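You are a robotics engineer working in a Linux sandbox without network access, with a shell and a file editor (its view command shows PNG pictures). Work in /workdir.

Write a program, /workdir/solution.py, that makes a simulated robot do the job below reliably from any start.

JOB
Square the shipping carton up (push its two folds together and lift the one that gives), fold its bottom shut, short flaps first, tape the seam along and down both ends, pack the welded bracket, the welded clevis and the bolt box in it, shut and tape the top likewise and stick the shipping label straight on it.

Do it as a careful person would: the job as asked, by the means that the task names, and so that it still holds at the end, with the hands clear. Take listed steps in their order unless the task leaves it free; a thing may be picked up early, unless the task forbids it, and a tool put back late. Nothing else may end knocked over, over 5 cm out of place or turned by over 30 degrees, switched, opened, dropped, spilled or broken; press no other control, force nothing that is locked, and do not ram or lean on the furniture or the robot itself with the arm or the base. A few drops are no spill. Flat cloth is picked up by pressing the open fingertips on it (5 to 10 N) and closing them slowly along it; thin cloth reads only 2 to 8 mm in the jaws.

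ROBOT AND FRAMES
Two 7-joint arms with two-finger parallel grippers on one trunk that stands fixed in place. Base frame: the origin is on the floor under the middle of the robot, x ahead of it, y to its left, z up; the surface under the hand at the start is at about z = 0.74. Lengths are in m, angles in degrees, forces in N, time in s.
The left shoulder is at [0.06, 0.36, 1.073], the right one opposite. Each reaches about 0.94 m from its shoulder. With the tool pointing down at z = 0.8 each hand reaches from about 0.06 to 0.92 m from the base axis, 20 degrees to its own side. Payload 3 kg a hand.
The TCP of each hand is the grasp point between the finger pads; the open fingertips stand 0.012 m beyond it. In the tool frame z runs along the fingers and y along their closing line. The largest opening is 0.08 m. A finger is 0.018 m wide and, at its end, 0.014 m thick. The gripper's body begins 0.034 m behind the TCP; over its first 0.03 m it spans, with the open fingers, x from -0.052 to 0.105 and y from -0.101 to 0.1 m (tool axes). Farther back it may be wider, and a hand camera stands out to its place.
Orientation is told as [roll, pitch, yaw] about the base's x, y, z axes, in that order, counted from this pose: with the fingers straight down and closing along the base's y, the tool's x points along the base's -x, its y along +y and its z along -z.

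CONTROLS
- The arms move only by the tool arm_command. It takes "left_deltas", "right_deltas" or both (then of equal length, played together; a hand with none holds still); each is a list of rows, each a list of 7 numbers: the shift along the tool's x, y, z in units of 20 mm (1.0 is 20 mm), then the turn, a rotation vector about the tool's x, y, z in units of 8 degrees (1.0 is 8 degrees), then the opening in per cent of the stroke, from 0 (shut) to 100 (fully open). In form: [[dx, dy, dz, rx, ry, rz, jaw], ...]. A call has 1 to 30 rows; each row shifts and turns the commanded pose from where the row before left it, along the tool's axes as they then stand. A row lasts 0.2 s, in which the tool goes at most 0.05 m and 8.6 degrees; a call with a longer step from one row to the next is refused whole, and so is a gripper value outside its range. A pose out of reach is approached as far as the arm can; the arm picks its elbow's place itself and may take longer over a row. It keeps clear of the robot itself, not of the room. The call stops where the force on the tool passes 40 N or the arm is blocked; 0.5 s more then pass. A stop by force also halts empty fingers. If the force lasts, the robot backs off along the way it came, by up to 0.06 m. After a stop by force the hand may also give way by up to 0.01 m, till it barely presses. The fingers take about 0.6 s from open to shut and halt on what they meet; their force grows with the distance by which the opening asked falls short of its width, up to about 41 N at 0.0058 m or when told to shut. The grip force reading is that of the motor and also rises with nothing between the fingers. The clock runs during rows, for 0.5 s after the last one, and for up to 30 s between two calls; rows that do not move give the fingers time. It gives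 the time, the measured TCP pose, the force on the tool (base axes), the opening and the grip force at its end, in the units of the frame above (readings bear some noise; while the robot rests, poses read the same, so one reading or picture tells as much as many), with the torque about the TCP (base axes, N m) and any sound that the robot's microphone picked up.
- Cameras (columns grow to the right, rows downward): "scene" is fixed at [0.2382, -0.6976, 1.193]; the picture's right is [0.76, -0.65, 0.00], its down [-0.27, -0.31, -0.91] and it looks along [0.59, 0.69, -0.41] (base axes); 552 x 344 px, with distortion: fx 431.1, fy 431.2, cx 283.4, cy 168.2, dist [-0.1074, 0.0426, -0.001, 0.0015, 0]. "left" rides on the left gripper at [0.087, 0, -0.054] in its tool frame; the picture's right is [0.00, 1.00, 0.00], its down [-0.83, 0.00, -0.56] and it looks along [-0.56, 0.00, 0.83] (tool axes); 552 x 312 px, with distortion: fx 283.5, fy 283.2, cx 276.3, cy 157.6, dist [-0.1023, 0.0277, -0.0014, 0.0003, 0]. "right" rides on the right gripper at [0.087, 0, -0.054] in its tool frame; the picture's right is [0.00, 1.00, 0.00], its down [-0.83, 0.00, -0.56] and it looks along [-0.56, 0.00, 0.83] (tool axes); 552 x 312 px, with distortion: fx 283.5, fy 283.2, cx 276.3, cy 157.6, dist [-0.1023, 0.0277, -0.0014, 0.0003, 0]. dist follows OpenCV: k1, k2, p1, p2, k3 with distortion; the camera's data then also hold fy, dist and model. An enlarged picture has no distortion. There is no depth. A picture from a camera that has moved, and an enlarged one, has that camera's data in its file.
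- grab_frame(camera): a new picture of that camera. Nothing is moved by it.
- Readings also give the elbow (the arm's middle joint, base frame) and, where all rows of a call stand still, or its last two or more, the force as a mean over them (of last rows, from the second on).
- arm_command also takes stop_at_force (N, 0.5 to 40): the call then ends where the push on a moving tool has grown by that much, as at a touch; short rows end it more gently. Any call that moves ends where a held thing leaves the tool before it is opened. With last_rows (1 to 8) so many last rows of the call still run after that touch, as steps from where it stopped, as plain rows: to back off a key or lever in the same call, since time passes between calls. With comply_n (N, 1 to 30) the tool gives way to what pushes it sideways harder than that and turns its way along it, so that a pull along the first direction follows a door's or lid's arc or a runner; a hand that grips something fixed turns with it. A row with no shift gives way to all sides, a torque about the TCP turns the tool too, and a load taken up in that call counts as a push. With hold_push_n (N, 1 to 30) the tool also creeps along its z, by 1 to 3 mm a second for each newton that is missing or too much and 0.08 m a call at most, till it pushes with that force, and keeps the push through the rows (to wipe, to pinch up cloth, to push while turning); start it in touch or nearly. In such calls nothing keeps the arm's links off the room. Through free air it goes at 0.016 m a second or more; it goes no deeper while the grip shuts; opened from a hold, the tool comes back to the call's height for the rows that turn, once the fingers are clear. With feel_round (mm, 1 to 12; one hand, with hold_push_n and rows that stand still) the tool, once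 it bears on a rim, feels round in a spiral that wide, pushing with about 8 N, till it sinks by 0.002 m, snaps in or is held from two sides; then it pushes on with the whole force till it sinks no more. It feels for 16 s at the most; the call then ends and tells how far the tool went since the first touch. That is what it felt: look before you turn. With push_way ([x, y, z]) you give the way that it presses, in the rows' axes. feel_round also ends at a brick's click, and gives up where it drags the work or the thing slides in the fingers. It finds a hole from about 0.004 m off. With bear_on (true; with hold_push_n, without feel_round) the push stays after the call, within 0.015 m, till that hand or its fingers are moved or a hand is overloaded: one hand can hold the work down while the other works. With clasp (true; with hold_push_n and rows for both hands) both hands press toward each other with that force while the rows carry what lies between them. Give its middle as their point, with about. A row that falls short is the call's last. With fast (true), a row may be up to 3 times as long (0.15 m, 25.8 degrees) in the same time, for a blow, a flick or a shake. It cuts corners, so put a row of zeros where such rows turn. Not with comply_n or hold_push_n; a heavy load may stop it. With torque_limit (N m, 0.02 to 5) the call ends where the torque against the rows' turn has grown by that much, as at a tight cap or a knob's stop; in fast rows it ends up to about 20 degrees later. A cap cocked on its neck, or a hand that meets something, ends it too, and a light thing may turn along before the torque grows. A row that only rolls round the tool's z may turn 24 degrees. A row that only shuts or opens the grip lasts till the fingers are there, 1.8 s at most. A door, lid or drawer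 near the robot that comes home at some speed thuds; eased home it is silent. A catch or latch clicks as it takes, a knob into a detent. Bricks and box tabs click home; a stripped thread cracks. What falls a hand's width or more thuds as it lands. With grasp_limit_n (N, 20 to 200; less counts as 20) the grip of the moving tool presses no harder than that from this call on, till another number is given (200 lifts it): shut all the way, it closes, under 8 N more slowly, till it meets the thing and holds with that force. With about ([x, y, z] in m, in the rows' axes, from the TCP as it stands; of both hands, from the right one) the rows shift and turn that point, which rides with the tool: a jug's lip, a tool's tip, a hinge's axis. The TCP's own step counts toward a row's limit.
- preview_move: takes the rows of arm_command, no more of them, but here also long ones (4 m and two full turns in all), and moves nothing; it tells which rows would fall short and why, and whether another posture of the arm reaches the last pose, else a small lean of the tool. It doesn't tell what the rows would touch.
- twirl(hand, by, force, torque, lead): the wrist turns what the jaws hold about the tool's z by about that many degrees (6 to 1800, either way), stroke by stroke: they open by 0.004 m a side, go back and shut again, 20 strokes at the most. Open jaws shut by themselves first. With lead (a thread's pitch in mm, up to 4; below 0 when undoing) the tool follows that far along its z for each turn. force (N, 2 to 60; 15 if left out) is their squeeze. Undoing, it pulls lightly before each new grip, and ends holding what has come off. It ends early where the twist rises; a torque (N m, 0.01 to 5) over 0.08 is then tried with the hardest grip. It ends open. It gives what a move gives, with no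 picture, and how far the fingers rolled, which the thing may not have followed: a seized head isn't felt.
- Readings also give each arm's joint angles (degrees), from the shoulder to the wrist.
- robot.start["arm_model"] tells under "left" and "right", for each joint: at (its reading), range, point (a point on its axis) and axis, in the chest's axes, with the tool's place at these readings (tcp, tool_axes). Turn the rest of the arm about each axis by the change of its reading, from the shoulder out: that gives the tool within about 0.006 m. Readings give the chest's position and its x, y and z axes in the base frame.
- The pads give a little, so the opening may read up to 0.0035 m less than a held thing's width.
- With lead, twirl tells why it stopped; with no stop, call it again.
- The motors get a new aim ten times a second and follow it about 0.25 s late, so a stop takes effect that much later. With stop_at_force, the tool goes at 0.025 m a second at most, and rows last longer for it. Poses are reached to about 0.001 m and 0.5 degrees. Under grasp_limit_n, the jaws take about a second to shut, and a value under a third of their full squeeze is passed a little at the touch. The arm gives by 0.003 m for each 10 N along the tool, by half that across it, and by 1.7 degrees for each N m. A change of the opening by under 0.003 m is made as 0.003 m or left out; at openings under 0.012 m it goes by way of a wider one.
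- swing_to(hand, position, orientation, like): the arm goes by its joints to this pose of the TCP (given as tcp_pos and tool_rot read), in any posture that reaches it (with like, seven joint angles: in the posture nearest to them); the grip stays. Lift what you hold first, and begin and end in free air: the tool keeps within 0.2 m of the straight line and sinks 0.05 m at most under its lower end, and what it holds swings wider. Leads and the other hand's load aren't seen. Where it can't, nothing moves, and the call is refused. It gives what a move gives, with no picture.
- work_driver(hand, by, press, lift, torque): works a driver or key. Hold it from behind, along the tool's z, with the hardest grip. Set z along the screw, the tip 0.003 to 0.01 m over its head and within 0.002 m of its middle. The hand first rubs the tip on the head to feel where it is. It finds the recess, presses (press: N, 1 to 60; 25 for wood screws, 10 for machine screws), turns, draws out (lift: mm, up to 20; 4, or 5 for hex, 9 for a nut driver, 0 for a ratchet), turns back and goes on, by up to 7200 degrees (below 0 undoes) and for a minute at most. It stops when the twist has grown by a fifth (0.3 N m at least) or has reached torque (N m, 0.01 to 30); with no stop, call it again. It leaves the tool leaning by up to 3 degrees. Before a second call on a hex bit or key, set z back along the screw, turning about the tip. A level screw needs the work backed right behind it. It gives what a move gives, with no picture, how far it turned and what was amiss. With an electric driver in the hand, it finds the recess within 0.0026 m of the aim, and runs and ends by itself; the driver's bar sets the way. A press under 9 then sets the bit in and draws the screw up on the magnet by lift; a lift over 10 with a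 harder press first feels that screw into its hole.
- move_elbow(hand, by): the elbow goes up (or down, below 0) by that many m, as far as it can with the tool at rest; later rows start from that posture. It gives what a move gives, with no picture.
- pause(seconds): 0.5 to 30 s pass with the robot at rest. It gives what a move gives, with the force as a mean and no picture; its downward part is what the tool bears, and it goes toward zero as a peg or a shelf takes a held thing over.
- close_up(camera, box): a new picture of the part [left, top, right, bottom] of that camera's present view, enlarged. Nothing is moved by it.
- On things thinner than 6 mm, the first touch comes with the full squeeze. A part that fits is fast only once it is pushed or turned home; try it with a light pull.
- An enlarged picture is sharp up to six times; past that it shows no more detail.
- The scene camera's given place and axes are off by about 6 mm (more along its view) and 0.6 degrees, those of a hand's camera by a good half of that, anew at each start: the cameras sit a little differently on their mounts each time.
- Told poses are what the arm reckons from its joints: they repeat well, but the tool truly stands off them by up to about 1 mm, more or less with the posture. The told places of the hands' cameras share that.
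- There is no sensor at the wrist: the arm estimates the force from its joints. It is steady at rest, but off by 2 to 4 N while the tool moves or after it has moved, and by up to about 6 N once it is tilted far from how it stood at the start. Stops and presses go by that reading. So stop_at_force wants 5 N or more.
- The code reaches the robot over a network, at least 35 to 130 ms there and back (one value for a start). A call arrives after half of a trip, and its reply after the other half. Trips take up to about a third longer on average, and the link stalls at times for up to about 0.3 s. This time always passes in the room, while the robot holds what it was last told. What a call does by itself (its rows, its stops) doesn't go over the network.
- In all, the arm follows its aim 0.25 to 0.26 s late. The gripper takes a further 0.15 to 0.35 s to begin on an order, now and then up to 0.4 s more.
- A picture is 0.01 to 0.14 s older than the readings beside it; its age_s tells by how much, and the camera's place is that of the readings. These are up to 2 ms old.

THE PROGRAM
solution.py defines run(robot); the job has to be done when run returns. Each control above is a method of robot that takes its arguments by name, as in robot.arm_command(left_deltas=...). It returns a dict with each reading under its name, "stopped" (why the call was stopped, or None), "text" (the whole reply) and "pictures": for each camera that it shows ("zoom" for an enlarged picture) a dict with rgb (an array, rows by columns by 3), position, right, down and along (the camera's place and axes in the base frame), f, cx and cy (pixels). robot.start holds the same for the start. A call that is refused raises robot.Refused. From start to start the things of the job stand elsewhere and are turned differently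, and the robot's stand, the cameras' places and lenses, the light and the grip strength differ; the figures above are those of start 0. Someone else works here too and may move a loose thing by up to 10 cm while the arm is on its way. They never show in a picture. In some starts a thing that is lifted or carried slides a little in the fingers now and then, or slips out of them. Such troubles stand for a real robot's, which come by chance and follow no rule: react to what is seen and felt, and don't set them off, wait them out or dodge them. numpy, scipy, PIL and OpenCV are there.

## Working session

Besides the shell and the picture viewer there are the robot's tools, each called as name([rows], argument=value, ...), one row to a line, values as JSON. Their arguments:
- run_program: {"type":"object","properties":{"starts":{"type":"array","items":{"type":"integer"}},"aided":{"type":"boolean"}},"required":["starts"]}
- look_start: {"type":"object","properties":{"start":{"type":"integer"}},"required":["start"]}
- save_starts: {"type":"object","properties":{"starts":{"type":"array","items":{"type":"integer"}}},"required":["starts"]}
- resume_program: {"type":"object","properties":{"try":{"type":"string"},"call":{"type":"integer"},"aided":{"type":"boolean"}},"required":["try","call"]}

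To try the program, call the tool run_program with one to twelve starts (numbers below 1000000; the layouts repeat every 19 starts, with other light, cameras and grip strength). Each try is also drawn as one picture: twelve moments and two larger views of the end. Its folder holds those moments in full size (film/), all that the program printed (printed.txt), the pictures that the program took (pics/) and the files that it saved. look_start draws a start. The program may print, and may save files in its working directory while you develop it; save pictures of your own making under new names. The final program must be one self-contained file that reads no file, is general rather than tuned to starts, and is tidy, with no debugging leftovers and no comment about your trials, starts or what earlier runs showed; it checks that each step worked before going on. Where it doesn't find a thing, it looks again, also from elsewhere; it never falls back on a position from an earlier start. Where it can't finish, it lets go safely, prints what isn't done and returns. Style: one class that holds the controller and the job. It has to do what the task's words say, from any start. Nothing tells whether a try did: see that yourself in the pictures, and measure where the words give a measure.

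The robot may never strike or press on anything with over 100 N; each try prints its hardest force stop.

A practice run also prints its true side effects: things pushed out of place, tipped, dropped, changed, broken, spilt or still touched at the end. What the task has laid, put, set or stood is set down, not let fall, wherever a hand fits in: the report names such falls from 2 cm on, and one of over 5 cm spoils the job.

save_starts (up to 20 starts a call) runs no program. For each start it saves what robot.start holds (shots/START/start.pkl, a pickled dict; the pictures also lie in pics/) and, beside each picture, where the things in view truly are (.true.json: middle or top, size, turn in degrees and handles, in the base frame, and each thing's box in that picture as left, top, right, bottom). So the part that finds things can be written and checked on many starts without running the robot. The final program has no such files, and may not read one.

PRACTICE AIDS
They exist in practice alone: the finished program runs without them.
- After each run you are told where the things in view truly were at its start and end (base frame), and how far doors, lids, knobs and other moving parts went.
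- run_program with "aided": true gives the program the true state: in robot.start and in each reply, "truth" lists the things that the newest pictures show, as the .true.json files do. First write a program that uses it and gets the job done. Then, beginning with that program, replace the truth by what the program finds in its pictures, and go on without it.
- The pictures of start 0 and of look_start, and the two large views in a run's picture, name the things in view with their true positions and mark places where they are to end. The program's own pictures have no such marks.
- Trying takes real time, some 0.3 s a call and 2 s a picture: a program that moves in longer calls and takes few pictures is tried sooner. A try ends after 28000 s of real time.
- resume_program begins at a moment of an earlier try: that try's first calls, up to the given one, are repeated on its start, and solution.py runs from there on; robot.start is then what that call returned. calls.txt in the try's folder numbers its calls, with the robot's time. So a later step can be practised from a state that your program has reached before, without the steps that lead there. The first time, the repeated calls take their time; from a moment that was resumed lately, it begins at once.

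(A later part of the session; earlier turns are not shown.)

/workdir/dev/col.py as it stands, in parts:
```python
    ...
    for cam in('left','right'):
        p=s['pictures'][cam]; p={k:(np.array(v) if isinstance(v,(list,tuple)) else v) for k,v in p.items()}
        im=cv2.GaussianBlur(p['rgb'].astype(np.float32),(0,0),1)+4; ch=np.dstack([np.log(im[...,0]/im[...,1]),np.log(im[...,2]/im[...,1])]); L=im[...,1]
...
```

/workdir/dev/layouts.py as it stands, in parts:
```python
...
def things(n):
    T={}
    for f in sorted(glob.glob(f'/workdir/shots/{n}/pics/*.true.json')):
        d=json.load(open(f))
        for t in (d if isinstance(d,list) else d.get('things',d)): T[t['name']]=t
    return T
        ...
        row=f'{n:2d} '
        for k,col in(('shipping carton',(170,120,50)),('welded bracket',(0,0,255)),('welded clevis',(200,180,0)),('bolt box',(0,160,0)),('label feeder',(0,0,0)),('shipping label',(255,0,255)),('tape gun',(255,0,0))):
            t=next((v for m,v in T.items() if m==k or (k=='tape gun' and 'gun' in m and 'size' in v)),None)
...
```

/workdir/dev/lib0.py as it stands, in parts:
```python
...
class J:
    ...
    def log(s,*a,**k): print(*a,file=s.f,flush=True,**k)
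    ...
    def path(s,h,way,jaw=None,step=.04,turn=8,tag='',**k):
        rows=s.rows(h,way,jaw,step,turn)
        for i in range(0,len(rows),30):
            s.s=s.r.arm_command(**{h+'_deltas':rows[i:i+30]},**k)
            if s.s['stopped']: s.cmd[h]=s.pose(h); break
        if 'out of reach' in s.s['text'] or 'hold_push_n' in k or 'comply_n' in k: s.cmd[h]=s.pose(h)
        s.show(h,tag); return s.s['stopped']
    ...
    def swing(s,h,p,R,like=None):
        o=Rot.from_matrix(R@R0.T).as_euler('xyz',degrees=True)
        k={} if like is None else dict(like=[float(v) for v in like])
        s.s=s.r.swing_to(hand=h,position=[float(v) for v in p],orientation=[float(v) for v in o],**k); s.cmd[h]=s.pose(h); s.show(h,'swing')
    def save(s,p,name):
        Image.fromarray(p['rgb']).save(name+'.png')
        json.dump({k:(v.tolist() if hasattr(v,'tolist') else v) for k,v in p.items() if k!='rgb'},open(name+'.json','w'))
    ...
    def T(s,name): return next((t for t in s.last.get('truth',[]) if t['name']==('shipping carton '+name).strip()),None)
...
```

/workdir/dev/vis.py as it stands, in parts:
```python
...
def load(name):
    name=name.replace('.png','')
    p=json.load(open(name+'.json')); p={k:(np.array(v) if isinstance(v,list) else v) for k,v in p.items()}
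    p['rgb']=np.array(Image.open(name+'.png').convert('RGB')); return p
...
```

```bash
mkdir -p /workdir/src; cd /workdir; cat > src/a_geometry.py <<'E'
"""Makes up a shipping carton, packs it, seals it and labels it, with two arms and their hand cameras.

A pose is (position, rotation matrix) of a TCP in the base frame; lengths are in m, angles in degrees.
Things are found by fitting the outline of a few convex solids to a colour in the pictures.
"""
import cv2
import numpy as np
from scipy.spatial.transform import Rotation

UP = np.array([0.0, 0.0, 1.0])
SIGN = {"left": 1, "right": -1}
OTHER = {"left": "right", "right": "left"}
TOOL_DOWN = np.diag([-1.0, 1.0, -1.0])
CAMERA_PLACE = np.array([0.087, 0.0, -0.054])
CAMERA_TILT = 34.0
TABLE = 0.74

# The carton: hinge lines, board, and the height of its middle on open flaps and on its shut bottom.
LENGTH, WIDTH, FLAP, BOARD = 0.22, 0.15, 0.075, 0.0035
SHORT_HINGE, LONG_HINGE = 0.047, 0.051
ON_FLAPS, ON_BOTTOM = TABLE + 0.126, TABLE + 0.052

# The tape gun: where it is gripped (its own frame), and its roller and blade from there (tool x, y).
GUN_GRIP = np.array([-0.053, -0.017, 0.029])
ROLLER, BLADE = np.array([-0.195, -0.0335]), np.array([-0.1845, -0.0085])

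# The label is three stiff panels long; its first panel stands out over the feeder's front.
PANEL, LABEL_HEIGHT = 0.038, 0.075

# Colours as (log red/green, log blue/green) against the table's grey.
TINTS = {"card": (0.17, -0.25), "tape": (0.45, -0.72), "gun": (0.8, 0.0),
         "bracket": (-0.42, 0.52), "clevis": (0.16, -0.95), "bolt box": (-0.42, -0.28)}


def cos(degrees):
    return np.cos(np.radians(degrees))


def sin(degrees):
    return np.sin(np.radians(degrees))


def way(azimuth):
    return np.array([cos(azimuth), sin(azimuth), 0.0])


def bearing(vector):
    return np.degrees(np.arctan2(vector[1], vector[0]))


def wrap(angle, period=360.0):
    return (angle + period / 2) % period - period / 2


def turn(axis, degrees):
    return Rotation.from_rotvec(axis * np.radians(degrees)).as_matrix()


def axes(x, z):
    return np.column_stack([x, np.cross(z, x), z])


def hand(azimuth, lean=0.0):
    """Fingers down with the camera toward azimuth; the wrist then leans toward the camera's side."""
    return turn(way(azimuth + 90), lean) @ axes(way(azimuth), -UP)


def touch(rotation, point, normal, finger=0, half_opening=0.04):
    """The pose whose fingertips (or the one finger +1 or -1) just meet a face with this outward normal."""
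    x, y, _ = np.tanh(8 * rotation.T @ normal)
    tip = [-0.009 * x, finger * (half_opening + 0.007) - abs(finger) * 0.007 * y, 0.012]
    return point - rotation @ tip, rotation


def shifted(pose, vector):
    return pose[0] + vector, pose[1]


def raised(pose, height):
    return shifted(pose, UP * height)


def viewpoint(target, azimuth, tilt, distance):
    """The pose whose camera looks at target from that side, tilted that far from straight above."""
    rotation = hand(azimuth, tilt - CAMERA_TILT)
    return target + distance * (way(azimuth) * sin(tilt) + UP * cos(tilt)) - rotation @ CAMERA_PLACE, rotation


def block(xs, ys, zs):
    return np.array([(x, y, z) for x in xs for y in ys for z in zs], float)


def disc(x, y, radius, zs):
    return np.array([(x + radius * cos(a), y + radius * sin(a), z) for a in range(0, 360, 20) for z in zs])


def placed(solids, place, height=TABLE):
    """The solids put at place = (x, y, heading, ...)."""
    rotation = turn(UP, place[2])
    return [solid @ rotation.T + [place[0], place[1], height] for solid in solids]


def carton_shape(shear, flaps, lower):
    """Walls and flaps about the carton's middle; flaps (far, left, near, right) and lower are turned inward."""
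    end, side = way(0) * LENGTH / 2, way(shear) * WIDTH / 2
    corners = [end - side, end + side, side - end, -end - side, end - side]
    solids = []
    for k, (a, b) in enumerate(zip(corners, corners[1:])):
        length, hinge = np.linalg.norm(b - a), (SHORT_HINGE, LONG_HINGE)[k % 2]
        along = (b - a) / length
        out = np.cross(along, UP)
        solids.append(a + block((0, length), (0, BOARD), (-hinge, hinge)) @ [along, out, UP])
        flap = block((0.003, length - 0.003), (-BOARD / 2, BOARD / 2), (0, FLAP))
        for up, angle in ((UP, flaps[k]), (-UP, lower)):
            frame = [along, out * cos(angle) + up * sin(angle), up * cos(angle) - out * sin(angle)]
            solids.append(a + up * hinge + out * BOARD / 2 + flap @ frame)
    return solids


def lying_carton(place):
    """The carton on a long wall; place is (x, y, heading, shear), and a shear of 2 degrees is flat."""
    solids = [solid @ turn(way(0), 90).T for solid in carton_shape(place[3], (0, 0, 0, 0), 0)]
    return placed(solids, place, TABLE + BOARD + WIDTH / 2 * sin(place[3]))


def lug(ys):
    outline = [(-0.022, 0.008), (0.022, 0.008)] + [(0.012 * cos(a), 0.027 + 0.012 * sin(a)) for a in range(20, 161, 35)]
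    return np.array([(x, y, z) for x, z in outline for y in ys])


SHAPES = {
    "bracket": [block((-0.04, 0.04), (-0.025, 0.025), (0, 0.006)), block((-0.04, 0.04), (-0.003, 0.003), (0, 0.038))],
    "clevis": [block((-0.033, 0.033), (-0.024, 0.024), (0, 0.008)), lug((-0.014, -0.008)), lug((0.008, 0.014))],
    "bolt box": [block((-0.035, 0.035), (-0.0225, 0.0225), (0, 0.032))],
    "gun": [block((-0.153, -0.029), (-0.028, -0.006), (0.012, 0.046)), disc(0.035, 0.009, 0.037, (0.054, 0.056))],
    "feeder": [block((-0.058, 0.058), (-0.059, 0.059), (0, LABEL_HEIGHT - 0.002))],
    "label": [block((-1.5 * PANEL, 1.5 * PANEL), (-PANEL, PANEL), (0, 0.0003))],
}


def hand_shape(opening):
    """Two fingers, body, camera, the box opposite the camera, and wrist, in the tool frame."""
    half = opening / 2
    fingers = [np.vstack([block((-0.009, 0.009), (s * half, s * (half + 0.014)), [0.012]),
                          block((-0.011, 0.011), (s * half, s * (half + 0.028)), [-0.034])]) for s in (1, -1)]
    return fingers + [block((-0.022, 0.022), (-0.101, 0.101), (-0.105, -0.034)),
                      block((0.07, 0.105), (-0.014, 0.014), (-0.072, -0.036)),
                      block((-0.052, -0.02), (-0.022, 0.022), (-0.08, -0.042)),
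                      disc(0, 0, 0.055, (-0.26, -0.105))]


E
cat > src/c_vision.py <<'E'
    # ------------------------------------------------------------------ seeing

    def shoot(self, side):
        """A new picture of that hand's camera: undistorted, as tint and light, with the hands masked out."""
        picture = self.robot.grab_frame(camera=side)["pictures"][side]
        lens = np.array([[picture["f"], 0, picture["cx"]], [0, picture.get("fy", picture["f"]), picture["cy"]], [0, 0, 1]])
        rgb = cv2.undistort(np.asarray(picture["rgb"], np.float32), lens, np.array(picture.get("dist", [0.0] * 5)))
        rgb = cv2.GaussianBlur(rgb, (0, 0), 0.8) + 4
        light = rgb[..., 1]
        tint = np.log(rgb[..., ::2] / light[..., None])
        if side not in self.grey:
            table = (light > np.median(light)) & (np.abs(tint - [0.03, -0.07]).max(axis=2) < 0.16)
            self.grey[side] = np.median(tint[table], axis=0), np.median(light[table])
        view = {"side": side, "lens": lens, "origin": np.array(picture["position"]),
                "axes": np.column_stack([picture["right"], picture["down"], picture["along"]]),
                "tint": tint - self.grey[side][0], "light": light / self.grey[side][1]}
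        hands = []
        for each in SIGN:
            position, rotation = self.pose(each)
            solids = hand_shape(self.state[each + "_width"])[:2 if each == side else None]
            hands += [solid @ rotation.T + position for solid in solids]
        view["open"] = cv2.dilate(self.paint(view, hands), np.ones((13, 13))) == 0
        return view

    def camera(self, view, mount=None):
        """The true place and axes of a view's camera; mount is its shift and turn on the hand."""
        mount = self.mount[view["side"]] if mount is None else mount
        return view["origin"] + view["axes"] @ mount[:3], view["axes"] @ Rotation.from_rotvec(mount[3:]).as_matrix()

    def project(self, view, points, mount=None):
        origin, frame = self.camera(view, mount)
        local = (points - origin) @ frame @ view["lens"].T
        return local[..., :2] / np.maximum(local[..., 2:], 0.02)

    def ground(self, view, pixel, height):
        """The point at that height which shows in this pixel."""
        origin, frame = self.camera(view)
        ray = frame @ np.linalg.solve(view["lens"], [pixel[0], pixel[1], 1.0])
        return origin + ray * (height - origin[2]) / min(ray[2], -1e-3)

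    def paint(self, view, solids):
        """The pixels that the solids cover."""
        canvas = np.zeros(view["light"].shape, np.uint8)
        origin, frame = self.camera(view)
        for solid in solids:
            if ((solid - origin) @ frame[:, 2]).min() > 0.005:
                hull = cv2.convexHull((self.project(view, solid) * 8).astype(np.int32))
                cv2.fillConvexPoly(canvas, hull, 1, shift=3)
        return canvas

    def sample(self, view, image, points):
        """The image's values at these points of the room; nan where they are out of sight."""
        pixels = self.project(view, points).astype(np.float32).reshape(-1, points.shape[-2], 2)
        image = np.where(view["open"], image, np.nan).astype(np.float32)
        return cv2.remap(image, pixels, None, cv2.INTER_LINEAR, borderValue=np.nan).reshape(points.shape[:-1])

    def colour(self, view, name):
        """How much each pixel looks like the named thing, from 0 to 1."""
        if name not in view:
            tint, light = view["tint"], view["light"]
            plain = np.linalg.norm(tint, axis=2)
            if name == "feeder":
                share = (0.62 - light) / 0.35 * (plain < 0.42) * (tint[..., 1] > -0.08)
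            elif name == "label":
                share = (light - 0.2) / 0.6 * (tint[..., 1] > -0.13)
            else:
                r, b = TINTS[name]
                size = np.hypot(r, b)
                along, aside = tint @ [r / size, b / size], tint @ [b / size, -r / size]
                share = along / size * (np.abs(aside) < 0.08 + 0.25 * along)
            share = np.clip(share, 0, 1).astype(np.float32)
            if name not in ("card", "tape"):
                inside = np.zeros(share.shape, np.uint8)
                for outline in self.blobs(share * view["open"]):
                    cv2.fillPoly(inside, [cv2.convexHull(outline) if name in ("bolt box", "feeder") else outline], 1)
                share = np.maximum(share, cv2.erode(inside, np.ones((5, 5))))
            view[name] = share
        return view[name]

    @staticmethod
    def blobs(share):
        outlines = cv2.findContours((share > 0.5).astype(np.uint8), cv2.RETR_EXTERNAL, cv2.CHAIN_APPROX_SIMPLE)[0]
        return sorted((o for o in outlines if cv2.contourArea(o) > 80), key=cv2.contourArea, reverse=True)

    def cover(self, views, name, solids):
        """Pixels of the solids that show the colour, less those that don't."""
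        return sum(((2 * self.colour(view, name) - 1) * view["open"])[self.paint(view, solids) > 0].sum() for view in views)

    @staticmethod
    def silhouette(pixels, sizes):
        """Points along the outer outline of projected solids, as weights on their corners, with outward normals."""
        hulls = []
        for start, size in zip(np.cumsum([0] + sizes), sizes):
            first = start + cv2.convexHull(pixels[start:start + size].astype(np.float32), returnPoints=False).ravel()
            second = np.roll(first, -1)
            step = pixels[second] - pixels[first]
            length = np.linalg.norm(step, axis=1) + 1e-9
            normal = step[:, ::-1] * [1, -1] / length[:, None]
            hulls.append((first, second, length, normal))
        first, second, length, normal = (np.concatenate(part) for part in zip(*hulls))
        counts = np.minimum(np.round(length / 4), 150).astype(int)
        edge = np.repeat(np.arange(len(first)), counts)
        share = (np.arange(len(edge)) - np.repeat(np.cumsum(counts) - counts, counts) + 0.5) / counts[edge]
        weights = np.zeros((len(edge), len(pixels)))
        weights[np.arange(len(edge)), first[edge]] = 1 - share
        weights[np.arange(len(edge)), second[edge]] = share
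        beyond = weights @ pixels + 0.4 * normal[edge]
        outer = np.ones(len(edge), bool)
        for corners, _, _, normals in hulls:
            outer &= (beyond @ normals.T - (pixels[corners] * normals).sum(axis=1)).max(axis=1) > 0
        return weights[outer], normal[edge][outer]

    def edges(self, view, name, points, normals, reach):
        """For each outline point: is it in sight, how far out the colour ends, and how clear that edge is."""
        offsets = np.arange(-reach - 3, reach + 4)
        grid = (points[:, None] + normals[:, None] * offsets[:, None]).astype(np.float32)
        profile = cv2.remap(self.colour(view, name), grid, None, cv2.INTER_LINEAR)
        free = cv2.remap(view["open"].astype(np.float32), grid, None, cv2.INTER_NEAREST)
        windows = np.lib.stride_tricks.sliding_window_view(profile, 7, axis=1)
        fall = windows @ [0.2, 0.4, 0.4, 0, -0.4, -0.4, -0.2] * free[:, :-6] * free[:, 6:]
        best = (fall * np.exp(-0.5 * (offsets[3:-3] / reach) ** 2)).argmax(axis=1)
        rows = np.arange(len(points))
        window = windows[rows, best]
        high, low = window[:, :3].max(axis=1), window[:, 4:].min(axis=1)
        fine = np.clip((window[:, 1:6] - low[:, None]) / (high - low + 1e-3)[:, None], 0, 1).sum(axis=1) - 2.5
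        return free[:, reach] * free[:, reach + 6] > 0, best - reach + fine, fall[rows, best]

    def fit(self, views, name, model, guess, spread, calibrate=False):
        """The model's values that lay its outline on the colour's edges, and the share of the outline that matches."""
        count = len(guess)
        if calibrate:
            guess, spread = [*guess, *np.zeros(12)], [*spread, *np.tile([0.004] * 3 + [0.006] * 3, 2)]
        guess, spread = np.array(guess, float), np.array(spread, float)
        values, match = guess.copy(), 0.0
        for reach in (20, 12, 8, 5, 3, 3):
            trials = values + np.vstack([0 * spread, np.diag(spread) * 0.01])
            shapes = [model(trial[:count]) for trial in trials]
            matrix, target, seen, hits = [np.eye(len(values))], [(guess - values) / spread], 0, 0
            for view in views:
                at = count + 6 * (view["side"] == "right")
                pixels = np.array([self.project(view, np.vstack(shape), trial[at:at + 6] if calibrate else None)
                                   for shape, trial in zip(shapes, trials)])
                weights, normals = self.silhouette(pixels[0], [len(solid) for solid in shapes[0]])
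                if not len(weights):
                    continue
                visible, miss, clear = self.edges(view, name, weights @ pixels[0], normals, reach)
                good = visible & (clear > 0.35)
                trust = 0.4 * good / np.sqrt(1 + (3 * miss / reach) ** 2)
                slopes = ((weights @ (pixels[1:] - pixels[0])) * normals).sum(axis=2).T / 0.01
                matrix.append(slopes * trust[:, None])
                target.append(miss * trust)
                seen, hits = seen + visible.sum(), hits + (good & (np.abs(miss) < 2)).sum()
            values = values + spread * np.linalg.lstsq(np.vstack(matrix), np.concatenate(target), rcond=None)[0]
            match = hits / max(seen, 25)
        return values, match

    def search(self, views, name, model, guesses, spread, keep=3):
        """Fits the few guesses that cover the colour best; gives the best fit."""
        guesses = sorted(guesses, key=lambda guess: -self.cover(views, name, model(guess)))[:keep]
        fits = [self.fit(views, name, model, guess, spread) for guess in guesses]
        return max(fits, key=lambda found: found[1], default=(None, 0.0))

    def spots(self, views, name, height):
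        """Where the colour's larger blobs lie on the work top."""
        found = []
        for view in views:
            for outline in self.blobs(self.colour(view, name) * view["open"])[:6]:
                moments = cv2.moments(outline)
                point = self.ground(view, (moments["m10"] / moments["m00"], moments["m01"] / moments["m00"]), height)
                if 0.45 < point[0] < 1.0 and -0.9 < point[1] < self.left_edge + 0.02:
                    found.append(point)
        return found

    def spot(self, views, name):
        """The place (x, y, heading) of a part, the gun or the feeder in these views, or None."""
        middle, headings = {"gun": ((0.035, 0.009, 0.056), range(-60, 91, 10)),
                            "feeder": ((0, 0, 0.05), range(-40, 41, 20))}.get(name, ((0, 0, 0.018), range(0, 180, 15)))
        guesses = [(*(point - turn(UP, heading) @ middle)[:2], heading)
                   for point in self.spots(views, name, TABLE + middle[2]) for heading in headings]
        place, match = self.search(views, name, lambda p: placed(SHAPES[name], p), guesses, (0.03, 0.03, 20))
        return place if match > 0.5 else None

    def spot_flat(self, views):
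        """The place of the flat carton in these views, or None."""
        guesses = [(point[0], point[1] + shift, heading, 2.0) for point in self.spots(views, "card", TABLE + 0.01)
                   for heading in range(-135, -44, 10) for shift in (-0.04, 0, 0.04)]
        place, match = self.search(views, "card", lying_carton, guesses, (0.05, 0.05, 15, 0.05))
        return place if match > 0.55 else None

    def table_edge(self, views, inward, offsets, stretch):
        """The offset along inward of the straight line, beside the given stretch, where the bright top begins."""
        lines = offsets[:, None, None] * inward + stretch[:, None] * np.abs(np.cross(UP, inward)) + UP * TABLE
        steps = np.hstack([np.log(self.sample(view, view["light"], lines + inward * 0.007)
                                  / self.sample(view, view["light"], lines - inward * 0.007)) for view in views])
        rise = np.clip(np.nan_to_num(steps), -0.25, 0.25).sum(axis=1) / (np.isfinite(steps).sum(axis=1) + 10)
        rise = np.convolve(rise, np.hanning(9), "same")
        return offsets[rise.argmax()]

E
cat > dev/eyetest.py <<'E'
import sys,pickle,time; sys.path.insert(0,'/workdir/dev')
from layouts import things
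from PIL import Image
src=open('/workdir/src/a_geometry.py').read()+'''
class Eye:
    def __init__(s,st):
        s.state=st; s.robot=s; s.grey={}; s.mount={h:np.zeros(6) for h in SIGN}; s.left_edge=.6
    def grab_frame(s,camera): return s.state
    def pose(s,h): return np.array(s.state[h+'_tcp_pos']),Rotation.from_euler('xyz',s.state[h+'_tool_rot'],degrees=True).as_matrix()@TOOL_DOWN
'''+open('/workdir/src/c_vision.py').read()
exec(src)
np.set_printoptions(precision=4,suppress=True,linewidth=160)
def overlay(e,v,rgb,solids,S=2):
    p=rgb; im=cv2.resize(cv2.undistort(p['rgb'],v['lens'],np.array(p['dist'])),None,fx=S,fy=S,interpolation=cv2.INTER_CUBIC)
    for sol in solids:
        px=e.project(v,np.vstack(sol)); w,n=e.silhouette(px,[len(s) for s in sol])
        for q in (w@px+.5)*S-.5: cv2.circle(im,(int(q[0]*8),int(q[1]*8)),6,(255,0,255),-1,cv2.LINE_AA,3)
    im[cv2.resize((~v['open']).astype(np.uint8),None,fx=S,fy=S)>0]//=2
    return im
if __name__=='__main__':
  ims=[]
  for n in map(int,sys.argv[1:]):
    st=pickle.load(open(f'/workdir/shots/{n}/start.pkl','rb')); T={**things(n%19),**things(n%19+19)}; e=Eye(st); t0=time.time()
    V=[e.shoot(h) for h in SIGN]; row=f'{n:2d} '; sol=[]
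    fe=e.table_edge(V,way(0),np.arange(.42,.64,.002),np.arange(-.5,.25,.01)); le=-e.table_edge(V,way(-90),np.arange(-.62,-.15,.002),np.arange(.58,.86,.01)); row+='edge %.3f %.3f '%(fe,le); e.left_edge=le
    f=e.spot_flat(V); t=T['shipping carton']
    if f is not None: c=np.array(t['centre'])+way(t['yaw'])*.075; row+='flat %3.0f %3.0f %3.0f |'%(*(1e3*(f[:2]-c[:2])),f[2]-t['yaw']); sol.append(lying_carton(f))
    else: row+='flat ?|'
    for k,m in(('bracket','welded bracket'),('clevis','welded clevis'),('bolt box','bolt box'),('feeder','label feeder'),('gun','red tape gun')):
        p=e.spot(V,k); t=T.get(m)
        if p is not None: sol.append(placed(SHAPES[k],p))
        row+=k[:3]+(' ?' if p is None else ' %.3f %.3f %.0f'%tuple(p) if t is None else ' %3.0f %3.0f %3.0f'%(*(1e3*(p[:2]-t['centre'][:2])),wrap(p[2]-t['yaw']+90*(k=='feeder'),180)))+' |'
    print(row,'%.1fs'%(time.time()-t0)); ims.append(np.hstack([overlay(e,v,st['pictures'][v['side']],sol) for v in V]))
  Image.fromarray(np.vstack(ims[:2])).save('/workdir/out/a.png')
E
python3 dev/eyetest.py 10 13 $(seq 0 37)
```

```text
10 edge 0.530 0.398 flat   2  -4  -0 |bra  -1 -10  -1 |cle  -1  -8  -1 |bol   5  -9   0 |fee ? |gun 0.749 -0.557 9 | 2.2s
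13 edge 0.530 0.394 flat  -2  -3   0 |bra  -1  -3   2 |cle   1  -3   1 |bol   0  -2  -1 |fee ? |gun 0.747 -0.524 9 | 1.4s
 0 edge 0.636 0.508 flat  -1  -7  -0 |bra   1  -4   0 |cle   1   1  -0 |bol  -1  -6   2 |fee  10  -4  -0 |gun 0.741 -0.455 12 | 2.3s
 1 edge 0.576 0.508 flat  -1   0  -1 |bra   3   2  -0 |cle   1   5  -0 |bol   1   0  -1 |fee ? |gun 0.819 -0.502 -18 | 2.6s
 2 edge 0.534 0.296 flat   4   2   1 |bra   3   0   1 |cle ? |bol ? |fee ? |gun ? | 2.6s
 3 edge 0.524 0.400 flat  -7   2  -1 |bra  -5   2   1 |cle  -4   3  -1 |bol  -2   3   0 |fee ? |gun ? | 2.5s
 4 edge 0.530 0.394 flat ?|bra  -2  -2  -0 |cle  -2  -3  -2 |bol   0   1   3 |fee ? |gun ? | 2.4s
 5 edge 0.532 0.414 flat   5   1  -0 |bra   5   3  -0 |cle   6  -1   1 |bol ? |fee ? |gun 0.760 -0.712 35 | 2.9s
 6 edge 0.522 0.348 flat  -2  -5   0 |bra  -5  -2  -0 |cle  -6  -1   0 |bol ? |fee   5  -6  -1 |gun ? | 2.3s
 7 edge 0.528 0.402 flat  -2   1  -0 |bra  -2   0   0 |cle  -2  -1   0 |bol  -2  -2  -1 |fee ? |gun ? | 2.4s
 8 edge 0.630 0.450 flat   1  -2  -0 |bra   1   0  -0 |cle   0   0  -1 |bol   2   0  -0 |fee ? |gun 0.736 -0.495 3 | 2.8s
 9 edge 0.528 0.344 flat   1  -4  -0 |bra   1  -2   1 |cle   0  -3  -0 |bol ? |fee ? |gun 0.747 -0.611 13 | 2.8s
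10 edge 0.530 0.398 flat   2  -4  -0 |bra  -1 -10  -1 |cle  -1  -8  -1 |bol   5  -9   0 |fee ? |gun 0.749 -0.557 9 | 2.8s
11 edge 0.526 0.396 flat  -1  -3  -1 |bra   4  -2   1 |cle   6  -3  -2 |bol ? |fee   7  -3  -3 |gun ? | 2.4s
12 edge 0.580 0.346 flat   1  -1  -0 |bra   1  -0   3 |cle   2  -1  -0 |bol   2   1   1 |fee   8   3  -2 |gun ? | 2.3s
13 edge 0.530 0.394 flat  -2  -3   0 |bra  -1  -3   2 |cle   1  -3   1 |bol   0  -2  -1 |fee ? |gun 0.747 -0.524 9 | 2.2s
14 edge 0.530 0.394 flat  -1   1   1 |bra  -5  -3   2 |cle  -3  -1  -1 |bol   0  -5  -1 |fee ? |gun 0.747 -0.554 11 | 2.6s
15 edge 0.528 0.344 flat   1   5   0 |bra  -1  -0  -1 |cle  -3   1  -0 |bol ? |fee ? |gun ? | 2.6s
16 edge 0.526 0.350 flat  -5  -2  -0 |bra  -5  -1   1 |cle  -5  -1  -1 |bol  -3  -0  -1 |fee ? |gun 0.738 -0.597 10 | 2.5s
17 edge 0.530 0.352 flat  -2   0  -0 |bra   4  -1   1 |cle   2  -1  -1 |bol   2  -1  -1 |fee ? |gun ? | 2.6s
18 edge 0.526 0.306 flat  -4  -2  -1 |bra  -0  -0  -0 |cle  -1   3  -0 |bol   2   1   1 |fee ? |gun  -8  10  -1 | 2.7s
19 edge 0.530 0.610 flat   1   1  -1 |bra   3   3  -1 |cle   1   2  -1 |bol   2   3   1 |fee ? |gun 0.744 -0.454 11 | 2.9s
20 edge 0.580 0.504 flat  -0   1  -1 |bra   1   1   2 |cle  -0   2   1 |bol   2   1   1 |fee ? |gun 0.815 -0.499 -14 | 2.6s
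21 edge 0.530 0.296 flat  -0   2   0 |bra  -5   3  -2 |cle ? |bol ? |fee ? |gun   2   4  -1 | 2.4s
22 edge 0.530 0.402 flat   2  -4   0 |bra   1  -4   0 |cle  -1  -1   0 |bol  -1  -2  -1 |fee ? |gun 0.751 -0.560 13 | 2.7s
23 edge 0.534 0.400 flat   3  -2  -0 |bra   3   1  -0 |cle ? |bol   3  -0   2 |fee ? |gun 0.739 -0.564 30 | 2.7s
24 edge 0.534 0.302 flat   1  -1  -0 |bra   2   1   1 |cle   2   0  -2 |bol   3   3   0 |fee ? |gun 0.754 -0.704 36 | 2.3s
25 edge 0.532 0.344 flat   1   0  -1 |bra   0   2  -2 |cle   2   5   1 |bol  -5   1  -2 |fee ? |gun 0.740 -0.565 27 | 2.7s
26 edge 0.526 0.418 flat  -2   7  -0 |bra  -6   6   2 |cle  -1  11  -1 |bol  -1  12   1 |fee ? |gun ? | 1.8s
27 edge 0.420 0.450 flat   3   2  -0 |bra  -3   0  -1 |cle  -3  -2   4 |bol  -1   0  -0 |fee ? |gun 0.736 -0.486 2 | 2.1s
28 edge 0.530 0.352 flat  -0   2  -0 |bra   0   6   0 |cle   1   4   0 |bol ? |fee   6   6  -4 |gun ? | 2.4s
29 edge 0.522 0.396 flat  -8  -3  -1 |bra  -5   1   1 |cle   2  -3   0 |bol ? |fee ? |gun 0.738 -0.552 13 | 2.2s
30 edge 0.530 0.400 flat   1   2   0 |bra   0   4  -0 |cle  -2   1  -2 |bol ? |fee   8   2  -3 |gun 0.751 -0.569 13 | 1.8s
31 edge 0.574 0.350 flat  -8   0  -0 |bra  -4   6  -1 |cle  -5   2  -0 |bol  -2   1   1 |fee ? |gun  -8   5  -1 | 2.1s
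32 edge 0.528 0.400 flat  -5  -5  -0 |bra   5  -3   1 |cle   4  -1   1 |bol   3  -2  -0 |fee ? |gun ? | 1.9s
33 edge 0.612 0.394 flat  -3   2   0 |bra  -5  -3  -0 |cle  -4   1  -2 |bol  -3   2  -3 |fee ? |gun 0.743 -0.551 12 | 2.1s
34 edge 0.420 0.350 flat   1  -5  -0 |bra   2  -2  -1 |cle   3  -4   2 |bol   5  -3  -1 |fee ? |gun 0.759 -0.651 35 | 2.6s
35 edge 0.528 0.354 flat  -2   7  -0 |bra  -2   5   1 |cle  -2   6  -2 |bol  -1   5  -1 |fee ? |gun 0.741 -0.591 14 | 2.6s
36 edge 0.532 0.346 flat   4  -2  -0 |bra   0  -3   1 |cle   2  -3  -5 |bol   3  -3  -1 |fee 0.892 -0.036 -5 |gun   5   9   4 | 3.1s
37 edge 0.530 0.286 flat   1  -6  -1 |bra   2  -6   1 |cle   3  -6  -0 |bol ? |fee -17  -3  78 |gun   1   0   3 | 2.4s
```

View /workdir/out/a.png

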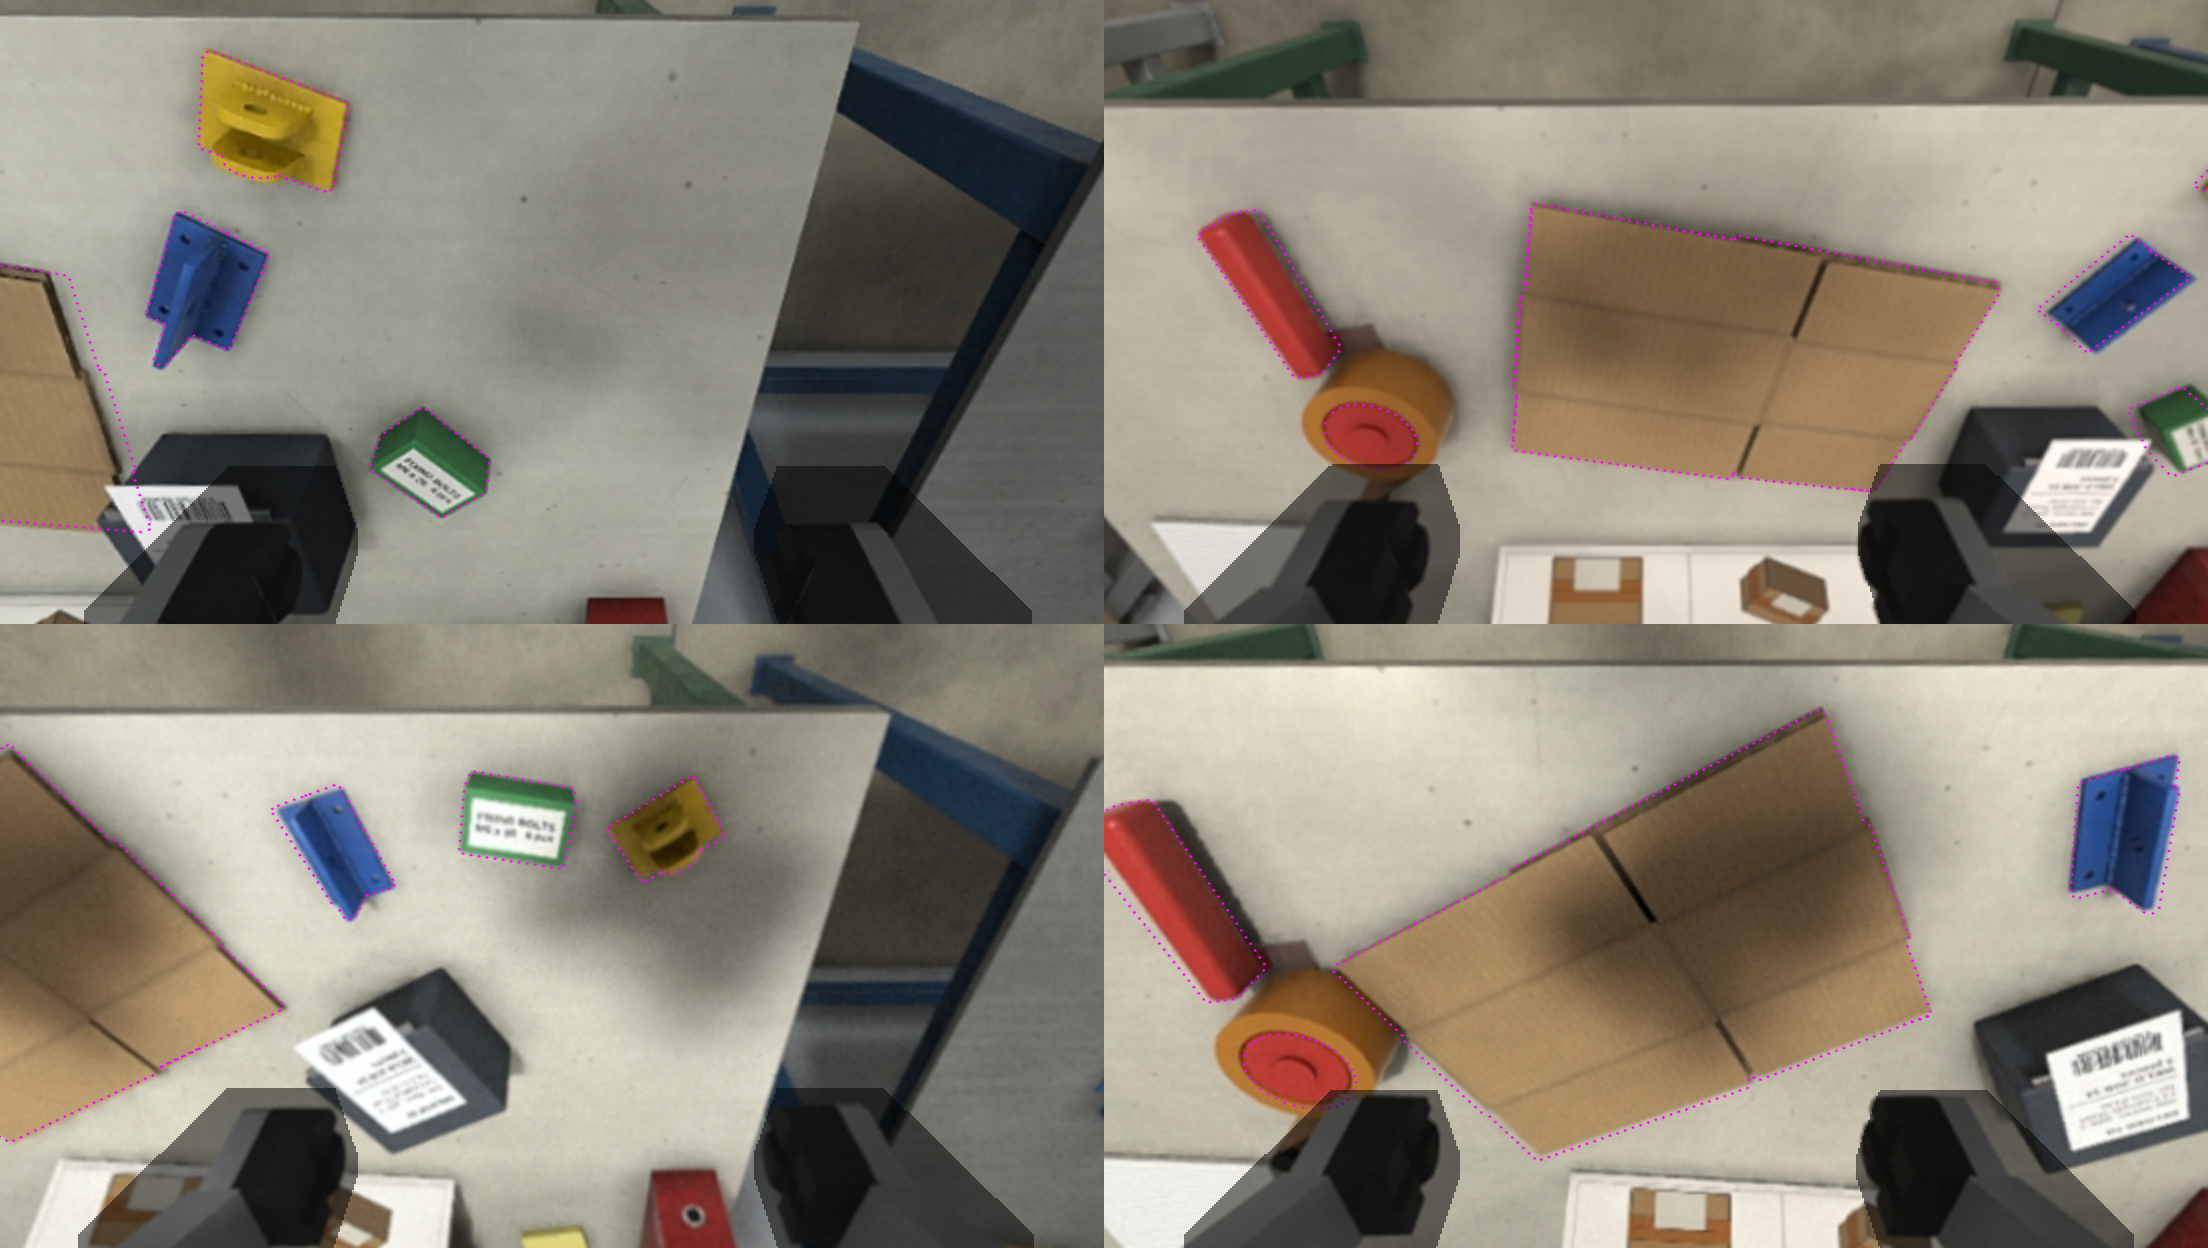

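```bash
cd /workdir
cat > src/b_motion.py <<'E'
class Packer:
    """The controller and the job."""

    def __init__(self, robot):
        self.robot = robot
        self.state = robot.start
        self.aim = {side: self.pose(side) for side in SIGN}
        self.jaw = {side: 100.0 for side in SIGN}
        self.mount = {side: np.zeros(6) for side in SIGN}
        self.grey = {}
        self.front_edge, self.left_edge = 0.5, 0.62
        self.places = {}

    # ------------------------------------------------------------------ moving

    def pose(self, side):
        rotation = Rotation.from_euler("xyz", self.state[side + "_tool_rot"], degrees=True).as_matrix()
        return np.array(self.state[side + "_tcp_pos"]), rotation @ TOOL_DOWN

    def force(self, side):
        return np.array(self.state[side + "_force"])

    def move(self, routes, step=0.045, **options):
        """Plays each hand's poses together, in rows of at most step; True if a touch that was asked for ended it."""
        rows = {side: [] for side in routes}
        for poses in zip(*routes.values()):
            legs = {}
            for side, (position, rotation) in zip(routes, poses):
                start, facing = self.aim[side]
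                legs[side] = position - start, Rotation.from_matrix(facing.T @ rotation).as_rotvec(), facing
                self.aim[side] = position, rotation
            count = int(np.ceil(max(max(np.linalg.norm(shift) / step, np.linalg.norm(spin) / np.radians(8.4), 0.5)
                                    for shift, spin, _ in legs.values()) - 1e-6))
            for side, (shift, spin, facing) in legs.items():
                for i in range(count):
                    local = (facing @ Rotation.from_rotvec(spin * i / count).as_matrix()).T @ shift
                    rows[side].append([*(local / count / 0.02).tolist(), *(np.degrees(spin) / count / 8).tolist(),
                                       float(self.jaw[side])])
        for first in range(0, max(map(len, rows.values())), 30):
            self.state = self.robot.arm_command(**{side + "_deltas": rows[side][first:first + 30] for side in rows}, **options)
            if self.state["stopped"] or "out of reach" in self.state["text"]:
                short = max(np.linalg.norm(self.pose(side)[0] - self.aim[side][0]) for side in routes)
                self.aim.update({side: self.pose(side) for side in routes})
                if self.state["stopped"] and "stop_at_force" in options:
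                    return True
                if self.state["stopped"] or short > 0.01:
                    raise RuntimeError(self.state["stopped"] or "a pose is out of reach")
        return False

    def go(self, side, *poses, jaw=None, **options):
        if jaw is not None:
            self.jaw[side] = jaw
        return self.move({side: poses}, **options)

    def go_both(self, *pairs, jaw=None, **options):
        if jaw is not None:
            self.jaw = dict.fromkeys(SIGN, jaw)
        return self.move(dict(zip(SIGN, zip(*pairs))), **options)

    def shift(self, side, vector, **options):
        return self.go(side, shifted(self.aim[side], vector), **options)

    def grip(self, side, jaw):
        self.go(side, self.aim[side], jaw=jaw)
        return self.state[side + "_width"]

    @staticmethod
    def wrist_angle(side, rotation):
        """The camera's azimuth, counted on within the range that this wrist turns through."""
        middle = 180 - 55 * SIGN[side]
        return middle + wrap(bearing(rotation[:, 0]) - middle)

    def reaches(self, side, pose, margin=0.0):
        arm = pose[0] - 0.207 * pose[1][:, 2] - [0.06, 0.36 * SIGN[side], 1.073]
        twist = self.wrist_angle(side, pose[1]) - bearing(arm) - (180 - 45 * SIGN[side])
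        return np.linalg.norm(arm) < 0.785 - margin and abs(twist) < 145

    def travel(self, goals, height=1.05, **options):
        """Up to a free height, across while the wrist turns the way it can, and on to each goal."""
        routes = {}
        for side, goal in goals.items():
            start = self.aim[side]
            first, last = (raised(pose, max(0.0, height - pose[0][2])) for pose in (start, goal))
            begin, end = self.wrist_angle(side, start[1]), self.wrist_angle(side, goal[1])
            spin = Rotation.from_matrix(turn(UP, begin - end) @ goal[1] @ start[1].T).as_rotvec()
            across = [(first[0] + (last[0] - first[0]) * t,
                       turn(UP, (end - begin) * t) @ Rotation.from_rotvec(spin * t).as_matrix() @ start[1]) for t in (0.5, 1)]
            routes[side] = [first, *across, goal]
        self.move(routes, **options)

    def rest(self, *sides):
        """Takes the hands out of the way and their elbows back up."""
        spots = {side: (np.array([0.5, 0.42 * SIGN[side], 1.07]), hand(180)) for side in sides}
        self.travel(spots)
        for side in sides:
            if abs(self.state[side + "_joint angles"][2]) > 25:
                self.state = self.robot.swing_to(hand=side, position=spots[side][0].tolist(), orientation=[0.0, 0.0, 0.0],
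                                                 like=[-8.0, -15.0, 0.0, 135.0, 0.0, 60.0, -8.0])
                self.aim[side] = self.pose(side)

    def press(self, side, pose, force):
        """Sinks from a pose that is in touch till the hand presses down with about this force."""
        depth = 0.0
        for _ in range(3):
            missing = force - self.force(side)[2]
            if abs(missing) < 2:
                break
            depth = np.clip(depth + missing / 2400, -0.012, 0.014)
            self.go(side, raised(pose, -depth), step=0.003)

    def view_pose(self, side, target, azimuth, tilt, distance):
        """A viewpoint on target; where it is too far for the arm, a more slanting one from nearer the shoulder."""
        toward = azimuth + wrap(bearing([0.06, 0.36 * SIGN[side]] - target[:2]) - azimuth)
        for share in np.arange(0, 1.01, 0.05):
            pose = viewpoint(target, azimuth + (toward - azimuth) * share, tilt + 35 * share, distance + 0.15 * share)
            if self.reaches(side, pose, 0.01):
                break
        return pose

    def look(self, height=1.05, **wishes):
        """Views for each hand's (target, azimuth, tilt, distance)."""
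        self.travel({side: self.view_pose(side, *wish) for side, wish in wishes.items()}, height)
        return [self.shoot(side) for side in wishes]

E
cat > dev/hook.py <<'E'


# ======== development hook (not part of the final program)
import pickle, sys, json, os, traceback, time
np.set_printoptions(precision=4, suppress=True, linewidth=200)
LOG = open('log.txt', 'w')
def log(*a): print(*a, file=LOG, flush=True)
def f1(v, n=1, k=1): return ','.join(f'{x*k:.{n}f}' for x in v)
class Proxy:
    def __init__(s, robot, n=0):
        s.r = robot; s.start = robot.start; s.Refused = robot.Refused; s.n = n; s.truth = {}; s.shots = []; s.job = None
    def __getattr__(s, name):
        def call(**k):
            st = [f.name for f in traceback.extract_stack()[:-1] if f.name not in ('run', 'move', 'go', 'go_both', 'shift', '<module>', '<listcomp>', '<dictcomp>', '<lambda>', 'wrapped', 'attempt', 'exp')]
            try: r = getattr(s.r, name)(**k)
            except s.Refused as e: log('REFUSED', name, e); raise
            s.n += 1
            if name == 'grab_frame':
                s.truth = {t['name']: t for t in r.get('truth', [])}
                s.shots.append((s.n, k['camera'], {a: b for a, b in s.job.state.items() if a not in ('pictures', 'text', 'arm_model', 'truth')}, r['pictures'][k['camera']], s.truth, st[-3:]))
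                log(f"#{s.n} pic{len(s.shots)-1} {k['camera']}")
            else:
                notes = [l[:170] for l in r['text'].split('\n') if not l.startswith(('left_', 'right_', 'time_s', 'chest', 'left joints', 'right joints', 'stops so far')) and l.strip()]
                out = f"#{s.n} {r['time_s']:.0f} {'/'.join(st[-2:])}"
                for h in SIGN:
                    if h + '_deltas' in k or k.get('hand') == h:
                        out += f" {h[0].upper()} {f1(r[h+'_tcp_pos'],0,1e3)} F{f1(r[h+'_force'],0)} w{r[h+'_width']*1e3:.1f} q{f1(r[h+'_joint angles'],0)}"
                log(out, *(['!!', *notes] if notes else []))
            return r
        return call
    def save(s):
        sh = [(n, c, st, {**p, 'rgb': cv2.imencode('.png', p['rgb'])[1]}, t, w) for n, c, st, p, t, w in s.shots]
        pickle.dump({'shots': sh, 'grey': s.job.grey, 'mount': s.job.mount}, open('shots.pkl', 'wb'))
NAMES = {'bracket': 'welded bracket', 'clevis': 'welded clevis', 'bolt box': 'bolt box', 'feeder': 'label feeder', 'gun': 'red tape gun', 'label': 'shipping label'}
def run(robot):
    cfg = json.load(open('/workdir/out/cfg.json'))
    saved = pickle.load(open(cfg['state'], 'rb')) if cfg.get('state') else None
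    px = Proxy(robot, saved['n'] if saved else 0); job = Packer(px); px.job = job
    if saved: job.__dict__.update(saved['vars'])
    try: exp(job, px, cfg)
    except Exception: log(traceback.format_exc()); print(traceback.format_exc())
    finally: px.save()
E
cat > dev/build.sh <<'E'
#!/bin/bash
# build.sh [final] ; dev builds read the experiment (def exp) from dev/exp.py
cd /workdir; cat src/[a-z]_*.py > solution.py
[ "$1" = final ] || cat dev/hook.py dev/exp.py >> solution.py
python3 -m py_compile solution.py
E
chmod +x dev/build.sh; echo '{}' > out/cfg.json
cat > dev/exp.py <<'E'
def exp(j, px, cfg):
    P=lambda x,y,z=TABLE: np.array([x,y,z])
    V=j.look(left=(P(.7,.12),180,18,.45),right=(P(.72,-.4),180,18,.45))
    f=j.spot_flat(V[1:]); c=P(*f[:2]); g=j.spot(V[1:],'gun'); log(f,g); g=P(.75,c[1]-.31) if g is None else P(*g[:2])
    j.look(left=(c+[0,.12,0],130,35,.42),right=(c+[0,-.06,0],235,25,.36))
    j.look(left=(c+[0,.15,0],90,35,.40),right=(c+[0,-.08,0],290,30,.36))
    j.look(left=(c+[.08,.3,.05],90,25,.35),right=(g+[-.02,0,.03],270,20,.26))
    j.look(left=(c+[.08,.3,.07],180,45,.25),right=(g+[-.03,0,.03],190,15,.22))
    j.look(left=(P(.68,c[1]+.35),220,20,.25),right=(g+[-.03,0,.03],140,45,.22))
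    j.rest('left','right')
E
dev/build.sh; df -h /workdir | tail -1
```

```text
/dev/vda        252G  1.9G   80G   3% /
```

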